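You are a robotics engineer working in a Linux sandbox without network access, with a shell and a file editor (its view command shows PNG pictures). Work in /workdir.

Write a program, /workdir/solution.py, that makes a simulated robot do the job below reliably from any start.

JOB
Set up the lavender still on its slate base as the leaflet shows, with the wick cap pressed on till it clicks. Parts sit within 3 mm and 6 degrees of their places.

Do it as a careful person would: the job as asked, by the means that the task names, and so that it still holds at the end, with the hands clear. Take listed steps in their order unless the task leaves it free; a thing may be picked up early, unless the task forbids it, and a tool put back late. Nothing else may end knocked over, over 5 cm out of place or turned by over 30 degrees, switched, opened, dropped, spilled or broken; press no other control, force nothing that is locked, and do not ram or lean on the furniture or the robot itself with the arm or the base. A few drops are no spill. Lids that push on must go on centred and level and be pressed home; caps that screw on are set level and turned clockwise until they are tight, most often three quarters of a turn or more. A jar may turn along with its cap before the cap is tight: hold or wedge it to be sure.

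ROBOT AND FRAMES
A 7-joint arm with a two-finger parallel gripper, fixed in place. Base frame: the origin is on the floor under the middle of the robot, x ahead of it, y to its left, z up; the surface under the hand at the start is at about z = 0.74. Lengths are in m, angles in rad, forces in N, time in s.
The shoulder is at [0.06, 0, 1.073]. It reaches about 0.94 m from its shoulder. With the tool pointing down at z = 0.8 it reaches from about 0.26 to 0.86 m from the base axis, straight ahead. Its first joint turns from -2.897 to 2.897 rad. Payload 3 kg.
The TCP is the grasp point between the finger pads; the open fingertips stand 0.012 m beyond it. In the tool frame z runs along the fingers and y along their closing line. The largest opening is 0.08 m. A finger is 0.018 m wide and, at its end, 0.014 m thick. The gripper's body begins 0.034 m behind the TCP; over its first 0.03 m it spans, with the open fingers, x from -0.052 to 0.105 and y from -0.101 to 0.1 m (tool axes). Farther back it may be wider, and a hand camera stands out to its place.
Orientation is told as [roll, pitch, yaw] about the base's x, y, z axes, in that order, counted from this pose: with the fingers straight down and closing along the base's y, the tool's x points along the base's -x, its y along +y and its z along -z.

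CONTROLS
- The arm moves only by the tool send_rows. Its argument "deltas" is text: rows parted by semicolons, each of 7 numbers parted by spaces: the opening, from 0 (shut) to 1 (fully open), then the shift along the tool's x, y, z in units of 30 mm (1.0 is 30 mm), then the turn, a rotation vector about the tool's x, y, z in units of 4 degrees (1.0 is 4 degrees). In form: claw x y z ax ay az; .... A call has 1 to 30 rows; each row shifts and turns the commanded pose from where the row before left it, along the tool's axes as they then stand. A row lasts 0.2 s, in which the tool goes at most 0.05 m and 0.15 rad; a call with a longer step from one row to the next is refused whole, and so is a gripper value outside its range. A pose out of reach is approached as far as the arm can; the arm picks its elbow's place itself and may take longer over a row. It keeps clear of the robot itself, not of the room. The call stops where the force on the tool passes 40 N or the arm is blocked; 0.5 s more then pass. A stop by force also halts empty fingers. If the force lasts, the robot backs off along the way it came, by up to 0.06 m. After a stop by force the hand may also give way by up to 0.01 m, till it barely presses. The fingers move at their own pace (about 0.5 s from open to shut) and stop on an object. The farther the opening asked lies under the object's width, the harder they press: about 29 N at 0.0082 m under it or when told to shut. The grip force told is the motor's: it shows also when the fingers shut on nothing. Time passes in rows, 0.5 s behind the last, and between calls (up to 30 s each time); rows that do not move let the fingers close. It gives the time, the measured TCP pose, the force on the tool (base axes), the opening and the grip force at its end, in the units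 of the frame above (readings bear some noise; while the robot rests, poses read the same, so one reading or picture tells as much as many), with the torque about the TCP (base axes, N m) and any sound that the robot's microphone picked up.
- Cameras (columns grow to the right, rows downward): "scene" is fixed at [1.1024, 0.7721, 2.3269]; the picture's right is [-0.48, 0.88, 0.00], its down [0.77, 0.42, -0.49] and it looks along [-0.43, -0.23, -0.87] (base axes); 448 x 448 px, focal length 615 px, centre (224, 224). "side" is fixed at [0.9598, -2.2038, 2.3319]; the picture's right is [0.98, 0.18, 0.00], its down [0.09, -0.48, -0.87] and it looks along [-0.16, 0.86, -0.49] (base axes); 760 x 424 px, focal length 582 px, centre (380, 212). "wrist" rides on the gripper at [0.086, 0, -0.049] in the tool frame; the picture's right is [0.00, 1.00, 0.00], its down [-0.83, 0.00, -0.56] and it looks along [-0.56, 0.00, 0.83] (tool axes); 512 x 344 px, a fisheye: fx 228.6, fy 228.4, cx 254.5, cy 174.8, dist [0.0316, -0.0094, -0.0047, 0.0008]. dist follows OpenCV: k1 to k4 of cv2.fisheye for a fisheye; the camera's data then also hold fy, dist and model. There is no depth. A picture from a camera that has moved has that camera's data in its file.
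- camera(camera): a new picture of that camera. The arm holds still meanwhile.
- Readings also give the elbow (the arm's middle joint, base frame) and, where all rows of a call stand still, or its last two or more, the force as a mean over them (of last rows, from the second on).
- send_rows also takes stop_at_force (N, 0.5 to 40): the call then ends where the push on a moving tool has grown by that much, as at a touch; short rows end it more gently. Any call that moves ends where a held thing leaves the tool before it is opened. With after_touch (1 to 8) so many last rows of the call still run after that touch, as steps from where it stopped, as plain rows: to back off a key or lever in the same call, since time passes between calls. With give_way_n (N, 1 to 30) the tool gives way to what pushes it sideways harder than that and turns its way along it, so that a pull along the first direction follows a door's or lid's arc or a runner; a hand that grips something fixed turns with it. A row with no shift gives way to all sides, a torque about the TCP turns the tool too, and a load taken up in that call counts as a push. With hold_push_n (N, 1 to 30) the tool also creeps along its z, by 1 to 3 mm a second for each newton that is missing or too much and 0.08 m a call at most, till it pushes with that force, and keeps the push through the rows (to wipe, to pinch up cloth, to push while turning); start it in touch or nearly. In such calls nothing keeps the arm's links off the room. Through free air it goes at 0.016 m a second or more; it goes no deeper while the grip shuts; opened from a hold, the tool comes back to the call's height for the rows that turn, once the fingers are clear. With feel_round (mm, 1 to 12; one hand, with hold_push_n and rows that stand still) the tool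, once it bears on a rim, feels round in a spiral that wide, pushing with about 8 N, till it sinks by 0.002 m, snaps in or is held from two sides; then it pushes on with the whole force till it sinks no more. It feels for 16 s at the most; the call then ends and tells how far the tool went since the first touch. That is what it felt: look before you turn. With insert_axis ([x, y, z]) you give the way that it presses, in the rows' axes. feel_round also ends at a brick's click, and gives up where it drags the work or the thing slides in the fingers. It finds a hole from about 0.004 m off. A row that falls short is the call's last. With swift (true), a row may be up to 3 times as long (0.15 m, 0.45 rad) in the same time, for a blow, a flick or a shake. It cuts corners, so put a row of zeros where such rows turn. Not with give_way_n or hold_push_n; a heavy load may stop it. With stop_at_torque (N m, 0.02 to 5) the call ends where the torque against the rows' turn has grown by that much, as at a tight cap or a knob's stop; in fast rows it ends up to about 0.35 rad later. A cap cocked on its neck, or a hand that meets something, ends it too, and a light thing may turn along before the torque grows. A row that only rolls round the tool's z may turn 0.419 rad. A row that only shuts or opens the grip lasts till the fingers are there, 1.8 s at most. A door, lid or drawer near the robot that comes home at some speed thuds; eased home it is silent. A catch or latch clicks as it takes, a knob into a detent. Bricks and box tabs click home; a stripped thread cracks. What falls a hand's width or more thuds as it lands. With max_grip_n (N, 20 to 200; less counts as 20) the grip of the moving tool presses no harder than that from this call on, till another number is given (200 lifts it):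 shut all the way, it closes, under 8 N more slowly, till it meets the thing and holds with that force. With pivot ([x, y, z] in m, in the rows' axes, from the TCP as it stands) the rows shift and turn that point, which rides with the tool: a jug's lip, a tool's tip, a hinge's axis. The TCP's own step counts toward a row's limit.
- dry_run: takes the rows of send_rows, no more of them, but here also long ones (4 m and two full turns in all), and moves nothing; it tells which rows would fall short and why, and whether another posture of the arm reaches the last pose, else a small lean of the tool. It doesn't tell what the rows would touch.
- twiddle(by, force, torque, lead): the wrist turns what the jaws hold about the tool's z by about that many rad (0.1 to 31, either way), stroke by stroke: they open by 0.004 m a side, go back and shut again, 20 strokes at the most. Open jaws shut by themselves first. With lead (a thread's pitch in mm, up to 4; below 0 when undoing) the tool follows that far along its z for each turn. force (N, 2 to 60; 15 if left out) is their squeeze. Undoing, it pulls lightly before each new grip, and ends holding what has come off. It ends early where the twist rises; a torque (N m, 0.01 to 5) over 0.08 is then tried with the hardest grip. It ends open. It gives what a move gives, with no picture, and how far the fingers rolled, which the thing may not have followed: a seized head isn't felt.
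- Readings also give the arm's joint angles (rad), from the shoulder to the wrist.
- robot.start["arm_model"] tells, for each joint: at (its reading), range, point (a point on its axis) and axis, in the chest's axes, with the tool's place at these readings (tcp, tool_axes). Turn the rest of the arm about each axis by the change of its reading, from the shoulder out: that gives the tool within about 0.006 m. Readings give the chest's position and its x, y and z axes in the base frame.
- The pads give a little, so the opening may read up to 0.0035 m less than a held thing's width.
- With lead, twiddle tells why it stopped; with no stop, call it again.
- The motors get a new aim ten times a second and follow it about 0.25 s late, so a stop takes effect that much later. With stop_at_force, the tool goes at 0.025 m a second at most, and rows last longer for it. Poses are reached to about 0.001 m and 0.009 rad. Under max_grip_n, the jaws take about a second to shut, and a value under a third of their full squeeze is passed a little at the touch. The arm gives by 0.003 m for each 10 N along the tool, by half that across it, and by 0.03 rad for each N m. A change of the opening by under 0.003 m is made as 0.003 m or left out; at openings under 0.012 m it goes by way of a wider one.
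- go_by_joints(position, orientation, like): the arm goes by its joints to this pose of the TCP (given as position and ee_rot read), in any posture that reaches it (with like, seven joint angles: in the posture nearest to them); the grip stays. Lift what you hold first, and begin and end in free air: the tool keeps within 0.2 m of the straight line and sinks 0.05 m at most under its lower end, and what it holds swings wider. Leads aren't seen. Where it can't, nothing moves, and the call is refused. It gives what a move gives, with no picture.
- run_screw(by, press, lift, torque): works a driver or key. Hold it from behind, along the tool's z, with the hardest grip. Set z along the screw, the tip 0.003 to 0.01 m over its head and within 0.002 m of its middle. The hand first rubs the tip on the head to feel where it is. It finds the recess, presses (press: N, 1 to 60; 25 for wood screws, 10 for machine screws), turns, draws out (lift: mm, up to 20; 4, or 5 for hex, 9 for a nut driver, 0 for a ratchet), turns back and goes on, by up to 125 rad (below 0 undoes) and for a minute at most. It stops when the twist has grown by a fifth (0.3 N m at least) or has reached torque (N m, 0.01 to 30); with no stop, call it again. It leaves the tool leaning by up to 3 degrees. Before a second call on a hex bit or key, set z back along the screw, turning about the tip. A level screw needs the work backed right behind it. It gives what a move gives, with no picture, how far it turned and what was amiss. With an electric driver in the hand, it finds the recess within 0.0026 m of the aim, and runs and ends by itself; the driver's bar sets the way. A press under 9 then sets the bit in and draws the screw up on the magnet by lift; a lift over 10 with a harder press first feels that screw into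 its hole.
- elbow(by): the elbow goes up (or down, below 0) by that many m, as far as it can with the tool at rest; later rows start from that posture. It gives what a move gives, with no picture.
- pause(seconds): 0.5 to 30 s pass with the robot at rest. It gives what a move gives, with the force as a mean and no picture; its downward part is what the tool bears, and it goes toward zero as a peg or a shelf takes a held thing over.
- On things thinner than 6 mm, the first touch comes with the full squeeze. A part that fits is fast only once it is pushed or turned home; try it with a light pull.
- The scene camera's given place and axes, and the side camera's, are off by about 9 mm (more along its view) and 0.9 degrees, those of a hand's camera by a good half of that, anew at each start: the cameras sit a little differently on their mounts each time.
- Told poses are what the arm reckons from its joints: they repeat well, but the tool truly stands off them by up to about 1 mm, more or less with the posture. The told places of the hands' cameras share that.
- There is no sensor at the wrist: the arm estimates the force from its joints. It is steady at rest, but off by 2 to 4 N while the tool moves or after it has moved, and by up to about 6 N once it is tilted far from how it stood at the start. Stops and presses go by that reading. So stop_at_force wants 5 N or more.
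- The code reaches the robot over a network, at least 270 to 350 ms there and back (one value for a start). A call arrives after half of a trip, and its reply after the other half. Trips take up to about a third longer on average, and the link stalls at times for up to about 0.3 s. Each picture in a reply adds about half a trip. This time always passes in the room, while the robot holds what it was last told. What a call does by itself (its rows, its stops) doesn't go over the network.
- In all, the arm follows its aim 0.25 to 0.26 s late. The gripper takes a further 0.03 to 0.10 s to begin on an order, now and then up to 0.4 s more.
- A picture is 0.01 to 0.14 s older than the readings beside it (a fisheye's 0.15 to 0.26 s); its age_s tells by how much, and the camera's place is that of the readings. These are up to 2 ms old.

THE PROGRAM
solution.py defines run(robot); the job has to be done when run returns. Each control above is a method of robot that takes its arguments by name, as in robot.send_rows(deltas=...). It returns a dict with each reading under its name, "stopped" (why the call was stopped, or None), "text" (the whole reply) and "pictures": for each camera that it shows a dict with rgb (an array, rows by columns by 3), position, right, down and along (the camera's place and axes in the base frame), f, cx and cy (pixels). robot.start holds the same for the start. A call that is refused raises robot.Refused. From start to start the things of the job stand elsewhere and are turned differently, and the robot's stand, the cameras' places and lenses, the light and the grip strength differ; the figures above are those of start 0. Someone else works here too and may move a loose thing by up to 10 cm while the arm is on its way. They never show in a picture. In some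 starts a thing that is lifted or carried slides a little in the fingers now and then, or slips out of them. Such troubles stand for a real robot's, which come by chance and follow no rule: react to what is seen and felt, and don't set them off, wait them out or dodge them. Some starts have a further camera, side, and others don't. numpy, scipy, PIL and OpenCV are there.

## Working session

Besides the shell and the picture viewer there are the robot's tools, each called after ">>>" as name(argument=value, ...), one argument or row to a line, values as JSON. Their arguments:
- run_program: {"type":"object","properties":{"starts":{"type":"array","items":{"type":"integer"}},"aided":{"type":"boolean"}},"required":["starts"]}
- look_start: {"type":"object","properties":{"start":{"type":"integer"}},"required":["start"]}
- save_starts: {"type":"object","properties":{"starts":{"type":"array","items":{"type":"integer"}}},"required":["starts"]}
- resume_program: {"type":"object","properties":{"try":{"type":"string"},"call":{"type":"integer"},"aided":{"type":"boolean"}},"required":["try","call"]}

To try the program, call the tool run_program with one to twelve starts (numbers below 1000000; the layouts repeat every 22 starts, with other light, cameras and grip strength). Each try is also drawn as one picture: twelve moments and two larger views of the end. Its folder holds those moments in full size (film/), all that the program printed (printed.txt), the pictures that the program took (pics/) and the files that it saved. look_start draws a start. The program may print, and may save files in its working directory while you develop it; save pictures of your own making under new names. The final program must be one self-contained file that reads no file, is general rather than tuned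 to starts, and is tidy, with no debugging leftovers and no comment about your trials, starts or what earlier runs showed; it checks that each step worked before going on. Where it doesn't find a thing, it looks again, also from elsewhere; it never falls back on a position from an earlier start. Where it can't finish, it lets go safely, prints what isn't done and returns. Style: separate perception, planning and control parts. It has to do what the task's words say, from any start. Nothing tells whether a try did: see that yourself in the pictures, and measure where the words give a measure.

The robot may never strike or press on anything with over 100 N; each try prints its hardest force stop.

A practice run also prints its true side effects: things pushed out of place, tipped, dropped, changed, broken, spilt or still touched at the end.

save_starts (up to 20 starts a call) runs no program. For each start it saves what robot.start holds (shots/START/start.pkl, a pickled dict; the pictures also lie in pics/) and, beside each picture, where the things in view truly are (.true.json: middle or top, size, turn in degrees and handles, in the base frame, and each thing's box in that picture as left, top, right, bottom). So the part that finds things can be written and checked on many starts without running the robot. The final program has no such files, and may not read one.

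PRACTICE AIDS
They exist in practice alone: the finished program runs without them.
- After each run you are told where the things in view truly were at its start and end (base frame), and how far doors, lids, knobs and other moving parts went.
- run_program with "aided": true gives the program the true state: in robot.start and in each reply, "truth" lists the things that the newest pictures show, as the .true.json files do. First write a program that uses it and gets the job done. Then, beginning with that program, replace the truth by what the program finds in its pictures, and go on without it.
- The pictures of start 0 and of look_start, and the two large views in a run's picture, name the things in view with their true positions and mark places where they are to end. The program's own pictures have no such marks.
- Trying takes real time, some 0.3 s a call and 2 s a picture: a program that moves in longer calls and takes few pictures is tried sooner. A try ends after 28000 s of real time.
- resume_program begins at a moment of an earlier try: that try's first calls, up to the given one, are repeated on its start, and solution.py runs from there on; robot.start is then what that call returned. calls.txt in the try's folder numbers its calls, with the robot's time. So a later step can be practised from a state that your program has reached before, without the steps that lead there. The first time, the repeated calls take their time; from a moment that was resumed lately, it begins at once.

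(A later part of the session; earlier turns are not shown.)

```bash
cd /workdir/dev/src; cat a_base.py b1_shapes.py b2_parts.py
```

```text
"""Sets up the lavender still on its slate base, step by step as the leaflet shows.

The parts of this file: geometry, models of the things, perception (hand camera only),
planning, control, and the job itself. Poses are 4 x 4 matrices; lengths are in m
unless a table says mm.
"""
import copy
import functools
import itertools
from collections import Counter
from dataclasses import dataclass

import cv2
import numpy as np
from scipy import ndimage
from scipy.optimize import least_squares
from scipy.spatial import ConvexHull, Delaunay, cKDTree
from scipy.spatial.transform import Rotation

MM = 0.001
UP = np.array([0.0, 0.0, 1.0])
TABLE_LEVEL = 0.74


# ======================================================================================
# Geometry
# ======================================================================================

def pose(position=(0, 0, 0), rotvec=(0, 0, 0)):
    result = np.eye(4)
    result[:3, :3] = Rotation.from_rotvec(rotvec).as_matrix()
    result[:3, 3] = position
    return result


def upright(position, yaw=0.0):
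    return pose(position, (0, 0, yaw))


def spin(angle):
    return pose(rotvec=(0, 0, angle))


def tip(angle):
    return pose(rotvec=(0, angle, 0))


def inverse(frame):
    result = np.eye(4)
    result[:3, :3] = frame[:3, :3].T
    result[:3, 3] = -frame[:3, 3] @ frame[:3, :3]
    return result


def apply(frame, points):
    return np.asarray(points) @ frame[:3, :3].T + frame[:3, 3]


def shifted(frame, shift):
    result = frame.copy()
    result[:3, 3] += shift
    return result


def raised(frame, height):
    return shifted(frame, height * UP)


def turned(frame, rotvec, centre):
    """The frame after a turn (base axes) about this point."""
    return pose(centre, rotvec) @ shifted(frame, -np.asarray(centre))


def rotvec_of(frame):
    return Rotation.from_matrix(frame[:3, :3]).as_rotvec()


def yaw_of(frame):
    return np.arctan2(frame[1, 0] - frame[0, 1], frame[0, 0] + frame[1, 1])


def tilt_of(frame):
    return np.arccos(np.clip(frame[2, 2], -1, 1))


def gap(first, second):
    return np.linalg.norm(first[:3, 3] - second[:3, 3])


def level_gap(first, second):
    return np.linalg.norm(first[:2, 3] - second[:2, 3])


def angle_between(first, second):
    return np.linalg.norm(rotvec_of(inverse(first) @ second))


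def wrapped(angle, period=2 * np.pi):
    return (angle + period / 2) % period - period / 2


def unit(vectors):
    return vectors / np.maximum(np.linalg.norm(vectors, axis=-1, keepdims=True), 1e-12)


def heading(angle):
    return np.stack([np.cos(angle), np.sin(angle), np.zeros_like(angle)], -1)


def grid(*axes):
    return np.stack(np.meshgrid(*axes, indexing="ij"), -1)


# ======================================================================================
# Models of the things (tables in mm, from the middle of each thing's foot)
# ======================================================================================

SPACING = 2.5 * MM


def steps_between(first, last, spacing=SPACING):
    first, last = np.asarray(first, float), np.asarray(last, float)
    return np.linspace(first, last, int(np.linalg.norm(last - first) / spacing) + 2)


class Lathe:
    """A solid of revolution about an upright axis, from its (radius, height) corners."""

    CELL = 0.25 * MM

    def __init__(self, colour, corners, at=(0, 0)):
        self.colour = colour
        self.origin = np.array([*at, 0]) * MM
        self.corners = corners = np.array(corners, float) * MM
        count = max(24, int(2 * np.pi * corners[:, 0].max() / SPACING))
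        outward = heading(np.linspace(0, 2 * np.pi, count + 1))
        sides = unit(np.roll(corners, -1, 0) - corners)
        faces = sides[:, ::-1] * [1, -1]
        sharp = np.sum(sides * np.roll(sides, 1, 0), 1) < np.cos(0.6)
        blended = unit(faces + np.roll(faces, 1, 0))

        def swept(section):
            return section[:, None, :1] * outward + section[:, None, 1:] * UP

        self.patches, self.creases = [], []
        for this, following in enumerate(np.roll(range(len(corners)), -1)):
            if corners[this, 0] + corners[following, 0] == 0:
                continue
            section = steps_between(corners[this], corners[following])
            ends = [faces[this] if sharp[k] else blended[k] for k in (this, following)]
            normals = unit(np.linspace(*ends, len(section)))
            self.patches.append((self.origin + swept(section), swept(normals)))
            if sharp[this] and corners[this, 0] > 0:
                circle = self.origin + swept(section[:1])[0, 1:]
                self.creases.append((circle, np.cross(UP, outward[1:])))
        self.low = corners.min(0) - 2 * MM
        filled = np.zeros(((corners.max(0) + 2 * MM - self.low) / self.CELL).astype(int), np.uint8)
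        polygon = np.where(corners[:, :1] == 0, corners - [2 * MM, 0], corners)
        cv2.fillPoly(filled, [np.rint((polygon - self.low)[:, ::-1] / self.CELL).astype(int)], 1)
        self.core = ndimage.distance_transform_edt(filled) * self.CELL > 0.7 * MM

    def holds(self, points):
        local = points - self.origin
        section = np.stack([np.hypot(local[:, 0], local[:, 1]), local[:, 2]], 1)
        index = np.rint((section - self.low) / self.CELL).astype(int)
        return self.core[tuple(np.clip(index, 0, np.array(self.core.shape) - 1).T)]


class Tube:
    """A round bar along a path."""

    def __init__(self, colour, path, radius):
        self.colour, self.radius = colour, radius * MM
        path = np.array(path, float) * MM
        reach = np.r_[0, np.cumsum(np.linalg.norm(np.diff(path, axis=0), axis=1))]

        def resampled(spacing):
            marks = steps_between(0, reach[-1], spacing)
            return np.stack([np.interp(marks, reach, axis) for axis in path.T], 1)

        spine = resampled(SPACING)
        along = unit(np.gradient(spine, axis=0))
        least_used = np.eye(3)[np.abs(along).max(0).argmin()]
        first = unit(np.cross(along, least_used))
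        angles = np.linspace(0, 2 * np.pi, 21)[:, None]
        normals = (first[:, None] * np.cos(angles)
                   + np.cross(along, first)[:, None] * np.sin(angles))
        points = spine[:, None] + self.radius * normals
        self.patches = [(points, normals)]
        self.creases = [(points[k, 1:], np.cross(along[k], normals[k, 1:])) for k in (0, -1)]
        self.spine = cKDTree(resampled(MM))

    def holds(self, points):
        distance, index = self.spine.query(points, distance_upper_bound=self.radius - 0.45 * MM)
        return np.isfinite(distance) & (index > 0) & (index < self.spine.n - 1)


class Block:
    """A box between two corners, leaning back about the x axis by `lean`."""

    def __init__(self, colour, low, high, lean=0.0, spacing=2 * SPACING):
        self.colour = colour
        self.low, self.high = np.array(low) * MM, np.array(high) * MM
        self.axes = Rotation.from_euler("x", lean).as_matrix()
        points = grid(*(steps_between(*ends, spacing) for ends in zip(self.low, self.high)))
        points = points @ self.axes
        self.patches, self.creases = [], []
        for axis, direction in enumerate(self.axes):
            for end, sign in ((0, -1), (-1, 1)):
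                face = np.take(points, end, axis)
                self.patches.append((face, np.broadcast_to(sign * direction, face.shape)))
            for first, second in itertools.product((0, -1), repeat=2):
                line = np.moveaxis(points, axis, 0)[:, first, second]
                self.creases.append((line, np.broadcast_to(direction, line.shape)))

    def holds(self, points):
        local = points @ self.axes.T
        return np.all((local > self.low + 0.45 * MM) & (local < self.high - 0.45 * MM), 1)


class Shape:
    """A rigid thing made of solids. It looks the same again after a turn by `period`
    about its upright axis (0: after any turn) and, if `reversible`, upside down."""

    def __init__(self, *solids, period=0.0, reversible=False):
        self.solids, self.period, self.reversible = solids, period, reversible
        points, normals, colours, links = [], [], [], []
        for solid in solids:
            for patch, facing in solid.patches:
                index = len(colours) + np.arange(patch[..., 0].size).reshape(patch.shape[:2])
                links += [np.stack([index[1:].ravel(), index[:-1].ravel()], 1),
                          np.stack([index[:, 1:].ravel(), index[:, :-1].ravel()], 1)]
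                points.append(patch.reshape(-1, 3))
                normals.append(facing.reshape(-1, 3))
                colours += [solid.colour] * index.size
        self.points, self.normals = np.concatenate(points), np.concatenate(normals)
        self.colours, self.links = np.array(colours), np.concatenate(links)
        creases = [crease for solid in solids for crease in solid.creases]
        self.crease_points, self.crease_lines = map(np.concatenate, zip(*creases))
        self.low, self.high = self.points.min(0), self.points.max(0)
        self.middle = (self.low + self.high) / 2 * UP
        self.radius = np.linalg.norm(self.points[:, :2], axis=1).max()
        self.extent = np.linalg.norm(self.points - self.middle, axis=1).max()
        self.sparse = thinned(self.points, max(self.radius / 16, 4 * MM))
        self.cloud = self.points[thinned(self.points, SPACING)]
        self.tree = cKDTree(self.cloud)
        self.hull = self.points[ConvexHull(self.points).vertices]

    def turns(self, step=np.radians(12)):
        return np.array([spin(angle) for angle in np.arange(0, 6.28, self.period or step)])

    def symmetries(self):
        """The motions after which the thing is the same again."""
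        flipped = turned(np.eye(4), (0, np.pi, 0), self.middle) @ self.turns()
        return np.concatenate([self.turns(), flipped][:1 + self.reversible])

    def resting(self, attitude):
        """The thing's frame when it is turned so and touches z = 0, its middle over the origin."""
        x, y, _ = apply(attitude, self.middle)
        return shifted(attitude, (-x, -y, -apply(attitude, self.hull)[:, 2].min()))

    @functools.cache
    def stable_tilts(self, roll=0.0):
        """The tilts at which the thing comes to rest, each with how far from it the thing
        still falls back."""
        tilts = np.radians(np.arange(181))
        hull = apply(spin(roll), self.hull - self.cloud.mean(0))
        heights = np.array([-apply(tip(tilt), hull)[:, 2].min() for tilt in tilts])
        peaks = tilts[heights == ndimage.maximum_filter1d(heights, 7, mode="mirror")]
        dips = tilts[heights == ndimage.minimum_filter1d(heights, 15, mode="mirror")]
        dips = dips[dips < 2] if self.reversible else dips
        return [(tilt, np.abs(peaks - tilt).min()) for tilt in dips]

    @functools.cache
    def fallen_rests(self):
        """The thing's frames when it lies on z = 0 otherwise than on its foot."""
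        rolls = (np.pi / 2, -np.pi / 2) if self.period else (0.0,)
        return [self.resting(tip(tilt) @ spin(roll)) for roll in rolls
                for tilt, _ in self.stable_tilts(roll) if tilt > 1]

    def blocks(self, starts, directions):
        """Which of these rays run through the thing."""
        with np.errstate(divide="ignore", invalid="ignore"):
            planes = (np.array([self.low, self.high])[:, None] - starts) / directions
        enter = np.maximum(planes.min(0).max(1), 0.5 * MM)
        length = np.maximum(np.nan_to_num(planes.max(0).min(1) - enter), 0)
        counts = np.ceil(length / (1.5 * MM)).astype(int)
        ray = np.repeat(np.arange(len(starts)), counts)
        step = np.arange(len(ray)) - np.repeat(np.cumsum(counts) - counts, counts)
        samples = starts[ray] + (enter[ray] + step * 1.5 * MM)[:, None] * directions[ray]
        blocked = np.zeros(len(starts), bool)
        for solid in self.solids:
            blocked[ray[solid.holds(samples)]] = True
        return blocked

    def edges(self, eye):
        """Points of the creases and contours as seen from `eye`, hidden ones too, each
        with the direction across its edge."""
        facing = np.sum(self.normals * (eye - self.points), 1)
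        first, second = self.links[facing[self.links[:, 0]] * facing[self.links[:, 1]] < 0].T
        share = (facing[first] / (facing[first] - facing[second]))[:, None]
        points = self.points[first] * (1 - share) + self.points[second] * share
        across = self.normals[first] * (1 - share) + self.normals[second] * share
        crease_across = np.cross(self.crease_lines, eye - self.crease_points)
        return (np.concatenate([points, self.crease_points]),
                unit(np.concatenate([across, crease_across])))


def thinned(points, cell):
    """Indices that keep one point in each cell of this size."""
    return np.unique(np.floor(points / cell).astype(int), axis=0, return_index=True)[1]


class Body:
    """A shape at a pose."""

    def __init__(self, shape, frame):
        self.shape, self.frame = shape, frame
        self.middle = apply(frame, shape.middle)
        self.stands = tilt_of(frame) < 0.01

    def moved(self, change):
        """The body after a shift and a turn (base axes) about its middle."""
        return Body(self.shape, shifted(turned(self.frame, change[3:], self.middle), change[:3]))

    def blocks(self, starts, directions):
        back = inverse(self.frame)
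        return self.shape.blocks(apply(back, starts), directions @ back[:3, :3].T)

    def cloud(self):
        return apply(self.frame, self.shape.cloud)

    def footprint(self):
        """The corners of the body's outline as seen from above, at the level of its foot."""
        corners = apply(self.frame, self.shape.hull)
        corners[:, 2] = corners[:, 2].min()
        return corners[ConvexHull(corners[:, :2]).vertices]

    def covers(self, points):
        """Which points lie within the footprint."""
        sides = np.roll(self.footprint, -1, 0) - self.footprint
        return (np.cross(sides, points[:, None] - self.footprint)[..., 2] >= 0).all(1)

    def probes(self):
        """Points on the lower part of the skin, most on what shows from above, and points
        just off it; each with the skin's colour."""
        shape, up = self.shape, self.frame[2, :3]
        points, normals = shape.points[shape.sparse], shape.normals[shape.sparse]
        exposed = ~shape.blocks(points + MM * normals, np.broadcast_to(up + 1e-6, points.shape))
        exposed &= apply(self.frame, points)[:, 2] < 0.12
        weights = np.cumsum((0.25 + (normals @ up).clip(-0.25)) * exposed)
        chosen = np.searchsorted(weights, np.linspace(0, weights[-1], 82)[1:-1])
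        colours = shape.colours[shape.sparse][chosen]
        aside = points[chosen] + 10 * MM * normals[chosen]
        free = shape.tree.query(aside)[0] > 8 * MM
        return ((apply(self.frame, points[chosen]), colours),
                (apply(self.frame, aside[free]), colours[free]))


def disc(radius, low, high):
    return [(0, low), (radius, low), (radius, high), (0, high)]


def hoop(inner, outer, low, high):
    return [(inner, low), (outer, low), (outer, high), (inner, high)]


def cup(inner, outer, low, floor, high):
    return [(0, low), (outer, low), (outer, high), (inner, high), (inner, floor), (0, floor)]

def bends(corners, radius):
    """A path through these corners with each one rounded off to this radius."""
    corners = np.array(corners, float)
    path = [corners[0]]
    for before, corner, after in zip(corners, corners[1:], corners[2:]):
        back, onward = unit(before - corner), unit(after - corner)
        half = np.arccos(back @ onward) / 2
        centre = corner + unit(back + onward) * radius / np.sin(half)
        ends = [corner + side * radius / np.tan(half) - centre for side in (back, onward)]
        path += list(centre + radius * unit(np.linspace(*ends, 12)))
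    return path + [corners[-1]]


def helix(radius, low, high, turns):
    angles = np.linspace(-2 * np.pi * turns, 0, 200)
    return radius * heading(angles) + np.linspace(low, high, 200)[:, None] * UP


LUGS = 48 * heading(np.radians([90, 210, 330]))
FLAME, DROP = np.array([[-72.5, 0, 0], [72.5, 0, 0]])
HOLES = np.concatenate([FLAME + LUGS, DROP + LUGS])

SLATE = Shape(Block("grey", (-150, -70, 0), (150, 70, 18)),
              *(Lathe("grey", hoop(4.5, 7.7, 17, 18.3), at=hole[:2]) for hole in HOLES),
              Lathe("brass", hoop(21.5, 25.5, 17, 22), at=FLAME[:2]),
              Lathe("grey", hoop(21.5, 25.5, 17, 22), at=DROP[:2]), period=2 * np.pi)
BURNER = Shape(Lathe("brass", [(0, 0), (20, 0), (20, 19.5), (18, 22), (8.8, 22), (8, 29), (0, 29)]))
BEAKER = Shape(Lathe("grey", cup(17, 20, 0, 3, 42)))
CAP = Shape(Lathe("grey", [(0, 0), (13, 0), (13, 16.2), (3, 18), (3, 25.3), (0, 25.3)]))
LEG = Shape(Lathe("black", disc(7, 11, 61)),
            Lathe("grey", [(0, 0), (2.8, 0), (4, 2), (4, 70), (2.8, 72), (0, 72)]), reversible=True)
RING = Shape(Lathe("black", hoop(44.6, 50.5, 0, 14)),
             *(Lathe("black", disc(10, 0, 14), at=lug[:2]) for lug in LUGS),
             period=2 * np.pi / 3, reversible=True)
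BOILER = Shape(Lathe("copper", [(0, 0), (43, 0), (43, 8), (51, 8), (53.5, 22), (54, 34),
                                (49.6, 44.7), (41.5, 54.5), (28, 59), (28, 74), (24.3, 74),
                                (24.3, 55), (0, 55)]))
BUCKET = Shape(Lathe("copper", [(0, 0), (43, 0), (43, 8), (51, 8), (51, 70), (47.7, 70),
                                (47.7, 12), (0, 12)]))
COLUMN = Shape(Lathe("copper", [(0, 0), (22.7, 0), (22.7, 9.5), (28, 9.5), (28, 52), (24.3, 52),
                                (24.3, 14), (0, 14)]))
CARTRIDGE = Shape(Lathe("grey", disc(22, 0, 20.4)),
                  Lathe("purple", [(0, 20), (20.7, 20), (19, 24.4), (0, 24.4)]))
HEAD = Shape(Lathe("copper", [(0, 0), (22.7, 0), (22.7, 9.5), (28, 9.5), (30, 20), (29.3, 28.7),
                              (24, 37.3), (16, 43), (9.4, 46), (0, 46)]),
             Lathe("brass", cup(5.8, 9.4, 45, 46, 60)))
COIL = Shape(Tube("copper", helix(41.2, 3.8, 49.8, 4), 3.4),
             Tube("copper", [(41.2, 0, 49.8), (0, 0, 56)], 3.4),
             Lathe("copper", disc(9.4, 54, 72)), Lathe("brass", cup(5.8, 9.4, 71.5, 72, 86)),
             period=2 * np.pi)
PIPE_PATH = bends([(-72.5, 0, 70), (-72.5, 0, 110), (72.5, 0, 55), (72.5, 0, 0)], 14)
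PIPE = Shape(Tube("copper", PIPE_PATH, 5), Tube("wood", [(-24.6, 0, 91.8), (14.5, 0, 77)], 9),
             period=2 * np.pi)
RACK = Shape(Block("wood", (-62, -42, 0), (62, 42, 20)), period=np.pi)
STAND = Shape(Block("wood", (-92, -25, -12), (92, 25, 0)),
              Block("wood", (-83, -10.5, -1), (-62, 10.5, 70)),
              Lathe("wood", disc(11, 69, 84), at=FLAME[:2]),
              Lathe("wood", disc(11, -1, 14), at=DROP[:2]), period=2 * np.pi)
PIPE_IN_STAND = Shape(*PIPE.solids, *STAND.solids, period=2 * np.pi)
LEAFLET = Shape(Block("grey", (-210, 0, 6), (210, 4, 305), lean=0.5, spacing=10 * MM),
                period=2 * np.pi)
# How high over the table the things stand that are laid out in a holder.
FOOT_HEIGHTS = {LEG: 9 * MM, PIPE_IN_STAND: 12 * MM}

# The hand, in the tool's frame; a finger's y counts from its pad.
FINGER = Shape(Block("black", (-10, 0, -10), (10, 15, 12), spacing=SPACING),
               Block("grey", (-11, 0, -22), (11, 22, -9)),
               Block("grey", (-12, 0, -36), (12, 29, -21)))
PALM = Shape(Block("grey", (-32, -103, -105), (32, 103, -34), spacing=7 * MM),
             Block("grey", (-54, -18, -90), (-20, 18, -34), spacing=7 * MM),
             Block("grey", (70, -18, -75), (107, 18, -34), spacing=7 * MM),
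             Block("grey", (20, -18, -120), (95, 18, -70), spacing=7 * MM))

CAMERA_MOUNT = pose((0.086, 0, -0.0494), Rotation.from_matrix(
    [[0, -0.8265, -0.563], [1, 0, 0], [0, -0.563, 0.8265]]).as_rotvec())
PALM_ROWS = 24
FINGER_ROW = 240
LENS_CIRCLE = 255


def fingers(tool, opening):
    return [Body(FINGER, tool @ spin(turn) @ pose((0, opening / 2, 0))) for turn in (0, np.pi)]
```

```bash
cd /workdir/dev/src; cat c1_see.py c2_cal.py c3_find.py
```

```text
# ======================================================================================
# Perception
# ======================================================================================

class View:
    """A picture of the hand camera, with the tool's pose and the opening at that time."""

    def __init__(self, picture, tool, opening, mount):
        self.tool, self.opening = tool, opening
        self.camera = tool @ mount
        self.focal = np.array([picture["f"], picture.get("fy", picture["f"])])
        self.centre = np.array([picture["cx"], picture["cy"]])
        self.distortion = np.r_[picture["dist"][::-1], 1]
        self.rgb = cv2.GaussianBlur(np.asarray(picture["rgb"], np.float32), (0, 0), 0.6)
        self.size = np.array(self.rgb.shape[1::-1])
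        dx, dy = (cv2.Sobel(self.rgb, -1, *order, scale=1 / 8) for order in ((1, 0), (0, 1)))
        tensor = np.stack([dx * dx - dy * dy, 2 * dx * dy], -1).sum(2)
        power = (dx * dx + dy * dy).sum(2)
        self.grain = max(np.sqrt(np.percentile(power[40:240, 100:400], 20)), 1.0)
        self.ridges = tensor / (power[..., None] + (4 * self.grain) ** 2)

    @property
    def eye(self):
        return self.camera[:3, 3]

    def project(self, points, camera=None):
        local = apply(inverse(self.camera if camera is None else camera), points)
        off_axis = np.maximum(np.hypot(local[..., 0], local[..., 1]), 1e-9)
        angle = np.minimum(np.arctan2(off_axis, local[..., 2]), 1.6)
        scale = angle * np.polyval(self.distortion, angle ** 2) / off_axis
        return self.centre + self.focal * local[..., :2] * scale[..., None]

    def shows(self, pixels):
        """Which pixels lie in the picture, inside the lens's circle and off the palm."""
        inside = np.all((pixels > 3) & (pixels < self.size - [4, PALM_ROWS]), -1)
        return inside & (np.linalg.norm(pixels - self.centre, axis=-1) < LENS_CIRCLE)

    def sees(self, points, bodies):
        """Which points neither these bodies nor the fingers hide."""
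        seen = self.shows(self.project(points))
        for body in [*bodies, *fingers(self.tool, self.opening)]:
            seen[seen] = ~body.blocks(points[seen], unit(self.eye - points[seen]))
        return seen


def sample(image, pixels, smooth=cv2.INTER_LINEAR):
    """The image's values at an array of (column, row) places."""
    places = pixels.reshape(-1, 2).astype(np.float32)
    count = len(places)
    places = np.resize(places, (count // 4096 + 1, min(4096, count + 1), 2))
    values = cv2.remap(image, places, None, smooth, borderMode=cv2.BORDER_REPLICATE)
    channels = image.shape[2:]
    return values.reshape(-1, *channels)[:count].reshape(*pixels.shape[:-1], *channels)


class Outline:
    """The edges of a body that a view should show, in the body's own frame."""

    def __init__(self, view, body, others=(), cell=1.5):
        self.view = view
        eye = apply(inverse(body.frame), view.eye)
        points, across = body.shape.edges(eye)
        placed = apply(body.frame, points)
        seen = np.flatnonzero(view.sees(placed, [body, *others]))
        seen = seen[thinned(view.project(placed[seen]), cell)]
        self.points, self.across = points[seen], across[seen]
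        self.pixels = view.project(placed[seen])
        self.normals = unit(view.project(apply(body.frame, self.points + 1e-4 * self.across))
                            - self.pixels)
        rays = unit(self.points - eye)
        covered = [body.shape.blocks(self.points + side * 1.3 * MM * self.across - 0.2 * rays, rays)
                   for side in (1, -1)]
        self.outer = covered[0] != covered[1]
        self.weights = np.where(self.outer, 1.0, 0.5)

    def agreement(self, pixels):
        """How well the picture's edges run along the outline, were it at these pixels."""
        x, y = self.normals.T
        ridges = sample(self.view.ridges, pixels)
        return (ridges[..., 0] * (x * x - y * y) + ridges[..., 1] * 2 * x * y) @ self.weights

    def measure(self, frame, reach):
        """For each point: how far (px) the picture's nearest edge lies from it, and how
        clear that edge is (0 to 1)."""
        pixels = self.view.project(apply(frame, self.points))
        offsets = np.arange(-reach - 0.75, reach + 1, 0.5)
        colours = sample(self.view.rgb, pixels[:, None] + offsets[:, None] * self.normals[:, None],
                         cv2.INTER_CUBIC)
        slope = np.linalg.norm(np.diff(colours, axis=1), axis=2) / 0.5
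        before, middle, after = slope[:, :-2], slope[:, 1:-1], slope[:, 2:]
        places = offsets[1:-2] + 0.25
        peaks = middle * ((middle >= before) & (middle > after))
        best = np.argmax(np.sqrt(peaks) * np.exp(-(places / reach) ** 2), 1)
        before, peak, after = (array[np.arange(len(best)), best] for array in (before, peaks, after))
        fine = 0.25 * (after - before) / np.maximum(2 * peak - before - after, 1e-6)
        clarity = peak ** 2 / (peak ** 2 + (4 * self.view.grain) ** 2)
        return places[best] + np.clip(fine, -0.25, 0.25), clarity


def pixel_rates(outline, body):
    """How the outline's pixels move with each of the six changes of `Body.moved`."""
    here = outline.view.project(apply(body.frame, outline.points))
    return np.stack([outline.view.project(apply(body.moved(change).frame, outline.points)) - here
                     for change in 1e-4 * np.eye(6)], -1) / 1e-4


def shifts_within(reach, step, rise=0.0):
    marks = np.arange(-reach, reach + step / 2, step)
    heights = np.linspace(-rise, rise, 1 + 2 * int(np.ceil(rise / step / 2)))
    shifts = grid(marks, marks, heights).reshape(-1, 3)
    return shifts[np.linalg.norm(shifts[:, :2], axis=1) < reach + step / 2]


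def search(body, views, shifts, others=()):
    """The one of these shifts at which the pictures' edges agree best with the body."""
    score, weight = np.zeros(len(shifts)), 1e-6
    for view in views:
        outline = Outline(view, body, others, cell=3)
        if len(outline.points):
            points = apply(body.frame, outline.points)
            score += outline.agreement(view.project(points + shifts[:, None]))
            weight += outline.weights.sum()
    best = score.argmax()
    return Body(body.shape, shifted(body.frame, shifts[best])), score[best] / weight


def refine(body, views, leeway, others=(), reaches=(3, 2, 1.5, 1.5)):
    """Moves the body, within the leeway of the six changes, onto the pictures' edges.
    Gives it back with the share of its outer edges that the pictures show."""
    start, change, leeway = body, np.zeros(6), np.asarray(leeway, float)
    for round_, reach in enumerate(reaches):
        if round_ % 2 == 0:
            outlines = [Outline(view, body, others) for view in views]
            outlines = [outline for outline in outlines if len(outline.points)]
            if not outlines:
                return start, 0.0
        rates = np.concatenate([np.einsum("pi,pik->pk", o.normals, pixel_rates(o, body))
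                                for o in outlines]) * leeway
        misses, clarity = map(np.concatenate, zip(*(o.measure(body.frame, reach) for o in outlines)))
        trust = clarity * np.concatenate([o.weights for o in outlines])
        step = np.zeros(6)
        for _ in range(6):
            weights = trust / (1 + ((misses - rates @ step) / (0.3 * reach)) ** 2) ** 2 / 4
            step = np.linalg.solve((rates.T * weights) @ rates + np.eye(6),
                                   (rates.T * weights) @ misses - change)
        change += step
        body = start.moved(change * leeway)
    outer = np.concatenate([o.outer for o in outlines])
    shown = clarity * (np.abs(misses - rates @ step) < 0.9)
    return body, shown[outer].sum() / max(outer.sum(), 20)


def calibrate(views, slate):
    """Fits the camera's mount to the slate's holes as these views show them. Gives the
    mount, the slate, and how far (px) the views still disagree."""
    holes = (HOLES + [0, 0, 18.3]) * MM
    sightings = []
    for view in views:
        guess, _ = search(slate, [view], shifts_within(12 * MM, MM, rise=6 * MM))
        fitted, shown = refine(guess, [view], [5 * MM] * 3 + [0.02] * 3, reaches=(4, 3, 2, 1.5, 1.5))
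        points = apply(fitted.frame, holes)
        seen = view.sees(points, []) & (shown > 0.4)
        sightings.append((view, holes[seen], view.project(points[seen])))

    def misses(unknown):
        mount = CAMERA_MOUNT @ pose(unknown[:3], unknown[3:6])
        frame = upright(unknown[6:9], unknown[9])
        return np.concatenate([(view.project(apply(frame, points), view.tool @ mount) - pixels).ravel()
                               for view, points, pixels in sightings] + [unknown[:6] * 20])

    start = np.r_[np.zeros(6), slate.frame[:3, 3], yaw_of(slate.frame)]
    fit = least_squares(misses, start, x_scale=MM, loss="soft_l1", f_scale=0.5)
    spread = fit.fun.std() if len(fit.fun) > 40 else np.inf
    return (CAMERA_MOUNT @ pose(fit.x[:3], fit.x[3:6]),
            Body(SLATE, upright(fit.x[6:9], fit.x[9])), spread)


# Brightness, red over green and green over blue (logarithms, counted from the table top's)
# of each colour: their usual values and their spreads.
COLOURS = {
    "copper": ((-1.2, 0.78, 0.42), (0.8, 0.28, 0.28)),
    "brass": ((-1.1, 0.28, 0.82), (0.6, 0.14, 0.28)),
    "purple": ((-0.8, 0.22, -0.92), (0.5, 0.14, 0.22)),
    "black": ((-2.3, 0.07, -0.03), (0.6, 0.16, 0.22)),
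    "grey": ((-0.4, -0.11, -0.22), (0.7, 0.07, 0.09)),
    "wood": ((-0.8, 0.18, 0.21), (0.45, 0.07, 0.09)),
    "table": ((-0.1, 0.00, 0.00), (0.45, 0.035, 0.04)),
}


def tint(rgb):
    """The cubic term undoes the camera's flattening of highlights."""
    levels = np.log(np.maximum(rgb, 0) + 8) + 0.55 * (rgb / 255) ** 3
    red, green, blue = np.moveaxis(levels, -1, 0)
    return np.stack([green, red - green, green - blue], -1)


def table_tint(views):
    """The tint of the table top, as the commonest one in the middle of the pictures."""
    tints = np.concatenate([tint(view.rgb[60:230:4, 150:360:4]).reshape(-1, 3) for view in views])
    tints = tints[tints[:, 0] > np.percentile(tints[:, 0], 40)]
    middle = np.median(tints, 0)
    for width in (0.2, 0.1, 0.06, 0.06):
        middle = np.median(tints[np.linalg.norm((tints - middle)[:, 1:], axis=1) < width], 0)
    return middle


def colour_odds(view, table):
    """For each colour, an image of how likely (0 to 255) each pixel is to show it."""
    tints = tint(view.rgb) - table
    odds = {name: np.exp(-0.5 * (((tints - usual) / spread) ** 2).sum(-1)) / np.prod(spread)
            for name, (usual, spread) in COLOURS.items()}
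    total = sum(odds.values()) + 0.1
    return {name: (255 * value / total).astype(np.uint8) for name, value in odds.items()}


def colour_share(body, views, others=()):
    """How far the body has its own colours in the pictures, and the table round it not."""
    shape, inside, outside = body.shape, [np.zeros(1)], [np.zeros(1)]
    points, colours = apply(body.frame, shape.points[shape.sparse]), shape.colours[shape.sparse]
    normals = shape.normals[shape.sparse] @ body.frame[:3, :3].T
    round_it = body.footprint + 8 * MM * unit((body.footprint - body.middle) * [1, 1, 0])
    for view in views:
        seen = np.sum(normals * unit(view.eye - points), 1) > 0.4
        seen[seen] = view.sees(points[seen], [body, *others])
        for colour in set(colours[seen]):
            pixels = view.project(points[seen & (colours == colour)])
            inside.append(sample(view.odds[colour], pixels) / 255)
        pixels = view.project(round_it[view.sees(round_it, [body])])
        outside.append(sample(view.odds[shape.solids[0].colour], pixels) / 255)
    return np.concatenate(inside).mean() * (1 - np.concatenate(outside).mean())


class ColourVolume:
    """The space over a stretch of the table, with the colours that the views agree on."""

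    CELL, LAYER, LAYERS = 4 * MM, 8 * MM, 16

    def __init__(self, views, middle, reach, level):
        self.level, self.matches = level, {}
        self.places = grid(*(np.arange(at - reach, at + reach, self.CELL) for at in middle[:2]))
        layers = [self.layer(views, level + self.LAYER * (index + 0.5))
                  for index in range(self.LAYERS)]
        self.colours = dict(zip(COLOURS, zip(*layers)))

    def layer(self, views, height):
        cells = np.insert(self.places, 2, height, axis=2)
        votes, voters = 0, 0.3
        for view in views:
            pixels = view.project(cells)
            seen = view.shows(pixels) & (pixels[..., 1] < FINGER_ROW)
            votes += seen * np.array([sample(view.odds[name], pixels) for name in COLOURS], "f4")
            voters += seen
        return (votes / 255 / voters).astype(np.float32) ** 2

    def match(self, probes, yaw):
        """Over the stretch: how well a thing's colours fill it and end at its skin."""
        score = np.zeros(self.places.shape[:2], np.float32)
        for (points, colours), weight in zip(probes, (1.0, -0.8)):
            for point, colour in zip(apply(spin(yaw), points), colours):
                index = np.clip(int(point[2] / self.LAYER), 0, self.LAYERS - 1)
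                shift = np.c_[np.eye(2), -np.rint(point[1::-1] / self.CELL)]
                score += weight / len(points) * cv2.warpAffine(
                    self.colours[colour][index], shift, score.shape[::-1], flags=cv2.INTER_NEAREST)
        return score

    def peaks(self, model, yaws):
        """The likeliest frames for a body that is given as it would rest at the origin."""
        probes, score, best_yaw = model.probes(), -1, 0
        for yaw in yaws:
            match = self.match(probes, yaw)
            score, best_yaw = np.maximum(score, match), np.where(match > score, yaw, best_yaw)
        near_table = ndimage.uniform_filter(self.colours["table"][0], 60) > 0.1
        peaks = (score == ndimage.maximum_filter(score, 7)) & (score > 0.01) & near_table
        order = np.argsort(-score[peaks])[:200]
        return [upright((*place, self.level), yaw) @ model.frame
                for place, yaw in zip(self.places[peaks][order], best_yaw[peaks][order])]

    def candidates(self, model, count, taken, yaws=None):
        """The likeliest bodies of this model that keep clear of the taken ones."""
        key = model.shape, model.frame.tobytes()
        if key not in self.matches:
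            period, radius = turning(model)
            every = np.arange(0, period + 1e-6, 8 * MM / radius)
            self.matches[key] = self.peaks(model, every if yaws is None else yaws)
        bodies = (Body(model.shape, frame) for frame in self.matches[key])
        return list(itertools.islice((body for body in bodies if has_room(body, taken)), count))


def turning(body):
    """After what turn about the vertical the body looks the same, and how far out it reaches."""
    if np.linalg.norm(body.frame[:2, 2]) < 0.01:
        return body.shape.period, body.shape.radius
    return np.pi * (2 - body.shape.reversible), body.shape.extent


def laid_out(shape):
    return Body(shape, upright(FOOT_HEIGHTS.get(shape, 0.0) * UP))


def has_room(body, others):
    """Whether the body is within the arm's reach and has its bit of table to itself."""
    if not 0.2 < np.linalg.norm(body.middle[:2]) < 1.05:
        return False
    inner = 0.6 * body.footprint + 0.4 * body.middle
    return not any(other.covers(inner).any() for other in others)


def nearest_views(views, body, count):
    """The views that show the body largest."""
    showing = [view for view in views if view.sees(body.middle[None], [])[0]]
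    return sorted(showing, key=lambda view: np.linalg.norm(view.eye - body.middle))[:count]


def settle(body, views, reach, others=(), turn=None):
    """Fits a body that rests within `reach` and `turn` of where it is thought to be. Gives
    it back with the fit's quality (0 to 1)."""
    period, radius = turning(body)
    turn = min(period / 2, 1.5 * reach / radius if turn is None else turn)
    turns = np.linspace(-turn, turn, 1 + 2 * int(turn * radius / (2.5 * MM)))
    shifts = shifts_within(reach, max(reach / 8, MM))
    body, _ = max((search(body.moved(angle * np.eye(6)[5]), views, shifts, others)
                   for angle in turns), key=lambda found: found[1])
    body, shown = refine(body, views, [5 * MM, 5 * MM, 0, 0, 0, 0.1 * bool(period)], others)
    return body, shown * np.sqrt(colour_share(body, views, others))


def settle_either_way(body, views, others):
    """Colours tell poorly which way round a thing is, so both ways are tried."""
    ways = [body, body.moved(np.pi * np.eye(6)[5])][:1 + (turning(body)[0] > 4)]
    turn = np.pi if body.shape is RING else None
    return max((settle(way, views, 8 * MM, others, turn) for way in ways), key=lambda fit: fit[1])


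def marks_shown(slate, views):
    """How much brighter the white marks round the slate's holes are than the holes."""
    circle = heading(np.linspace(0, 2 * np.pi, 8, endpoint=False))
    marks = (HOLES[:, None] + 18 * UP + np.array([6, 13])[:, None, None, None] * circle) * MM
    marks = apply(slate.frame, marks)
    inner, outer = np.mean([sample(view.rgb, view.project(marks)).mean((1, 2, 3))
                            for view in views], 0)
    return inner - outer


def find_slate(volume, views):
    fits = [settle(body, nearest_views(views, body, 2), 16 * MM)
            for body in volume.candidates(laid_out(SLATE), 3, [])]
    slate, quality = max(fits, key=lambda fit: fit[1], default=(None, 0))
    if quality < 0.25:
        return None
    ways = [Body(SLATE, slate.frame @ spin(turn)) for turn in (0, np.pi)]
    return max(ways, key=lambda way: marks_shown(way, nearest_views(views, way, 3)))


def find_leaflet(volume, views, taken):
    """The leaflet leans at the back of the table, facing the robot."""
    facing = np.arange(-1.5, 0, 0.04)
    fits = [(body, 0) for body in volume.candidates(laid_out(LEAFLET), 6, taken, facing)]
    for _ in range(2):
        fits = [settle(body, nearest_views(views, body, 3), 40 * MM, taken, turn=0.12)
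                for body, _ in fits]
    leaflet, quality = max(fits, key=lambda fit: fit[1], default=(None, 0))
    return leaflet if quality > 0.3 else None


def find_parts(volume, views, wanted, taken):
    """Finds things of the wanted shapes that stand as they are laid out, the surest first,
    each on a spot of its own."""
    wanted, found, fits = list(wanted), [], {}
    while wanted:
        options = []
        for shape in set(wanted):
            for body in volume.candidates(laid_out(shape), 3 if shape.period else 12, taken + found):
                key = shape, *body.middle
                if key not in fits:
                    fits[key] = settle_either_way(body, nearest_views(views, body, 3), taken + found)
                options.append(fits[key])
        options = [fit for fit in options if fit[1] > 0.4 and has_room(fit[0], taken + found)]
        if not options:
            break
        body, quality = max(options, key=lambda fit: fit[1])
        body.quality = quality  # DEV
        found.append(body)
        wanted.remove(body.shape)
    return found
```

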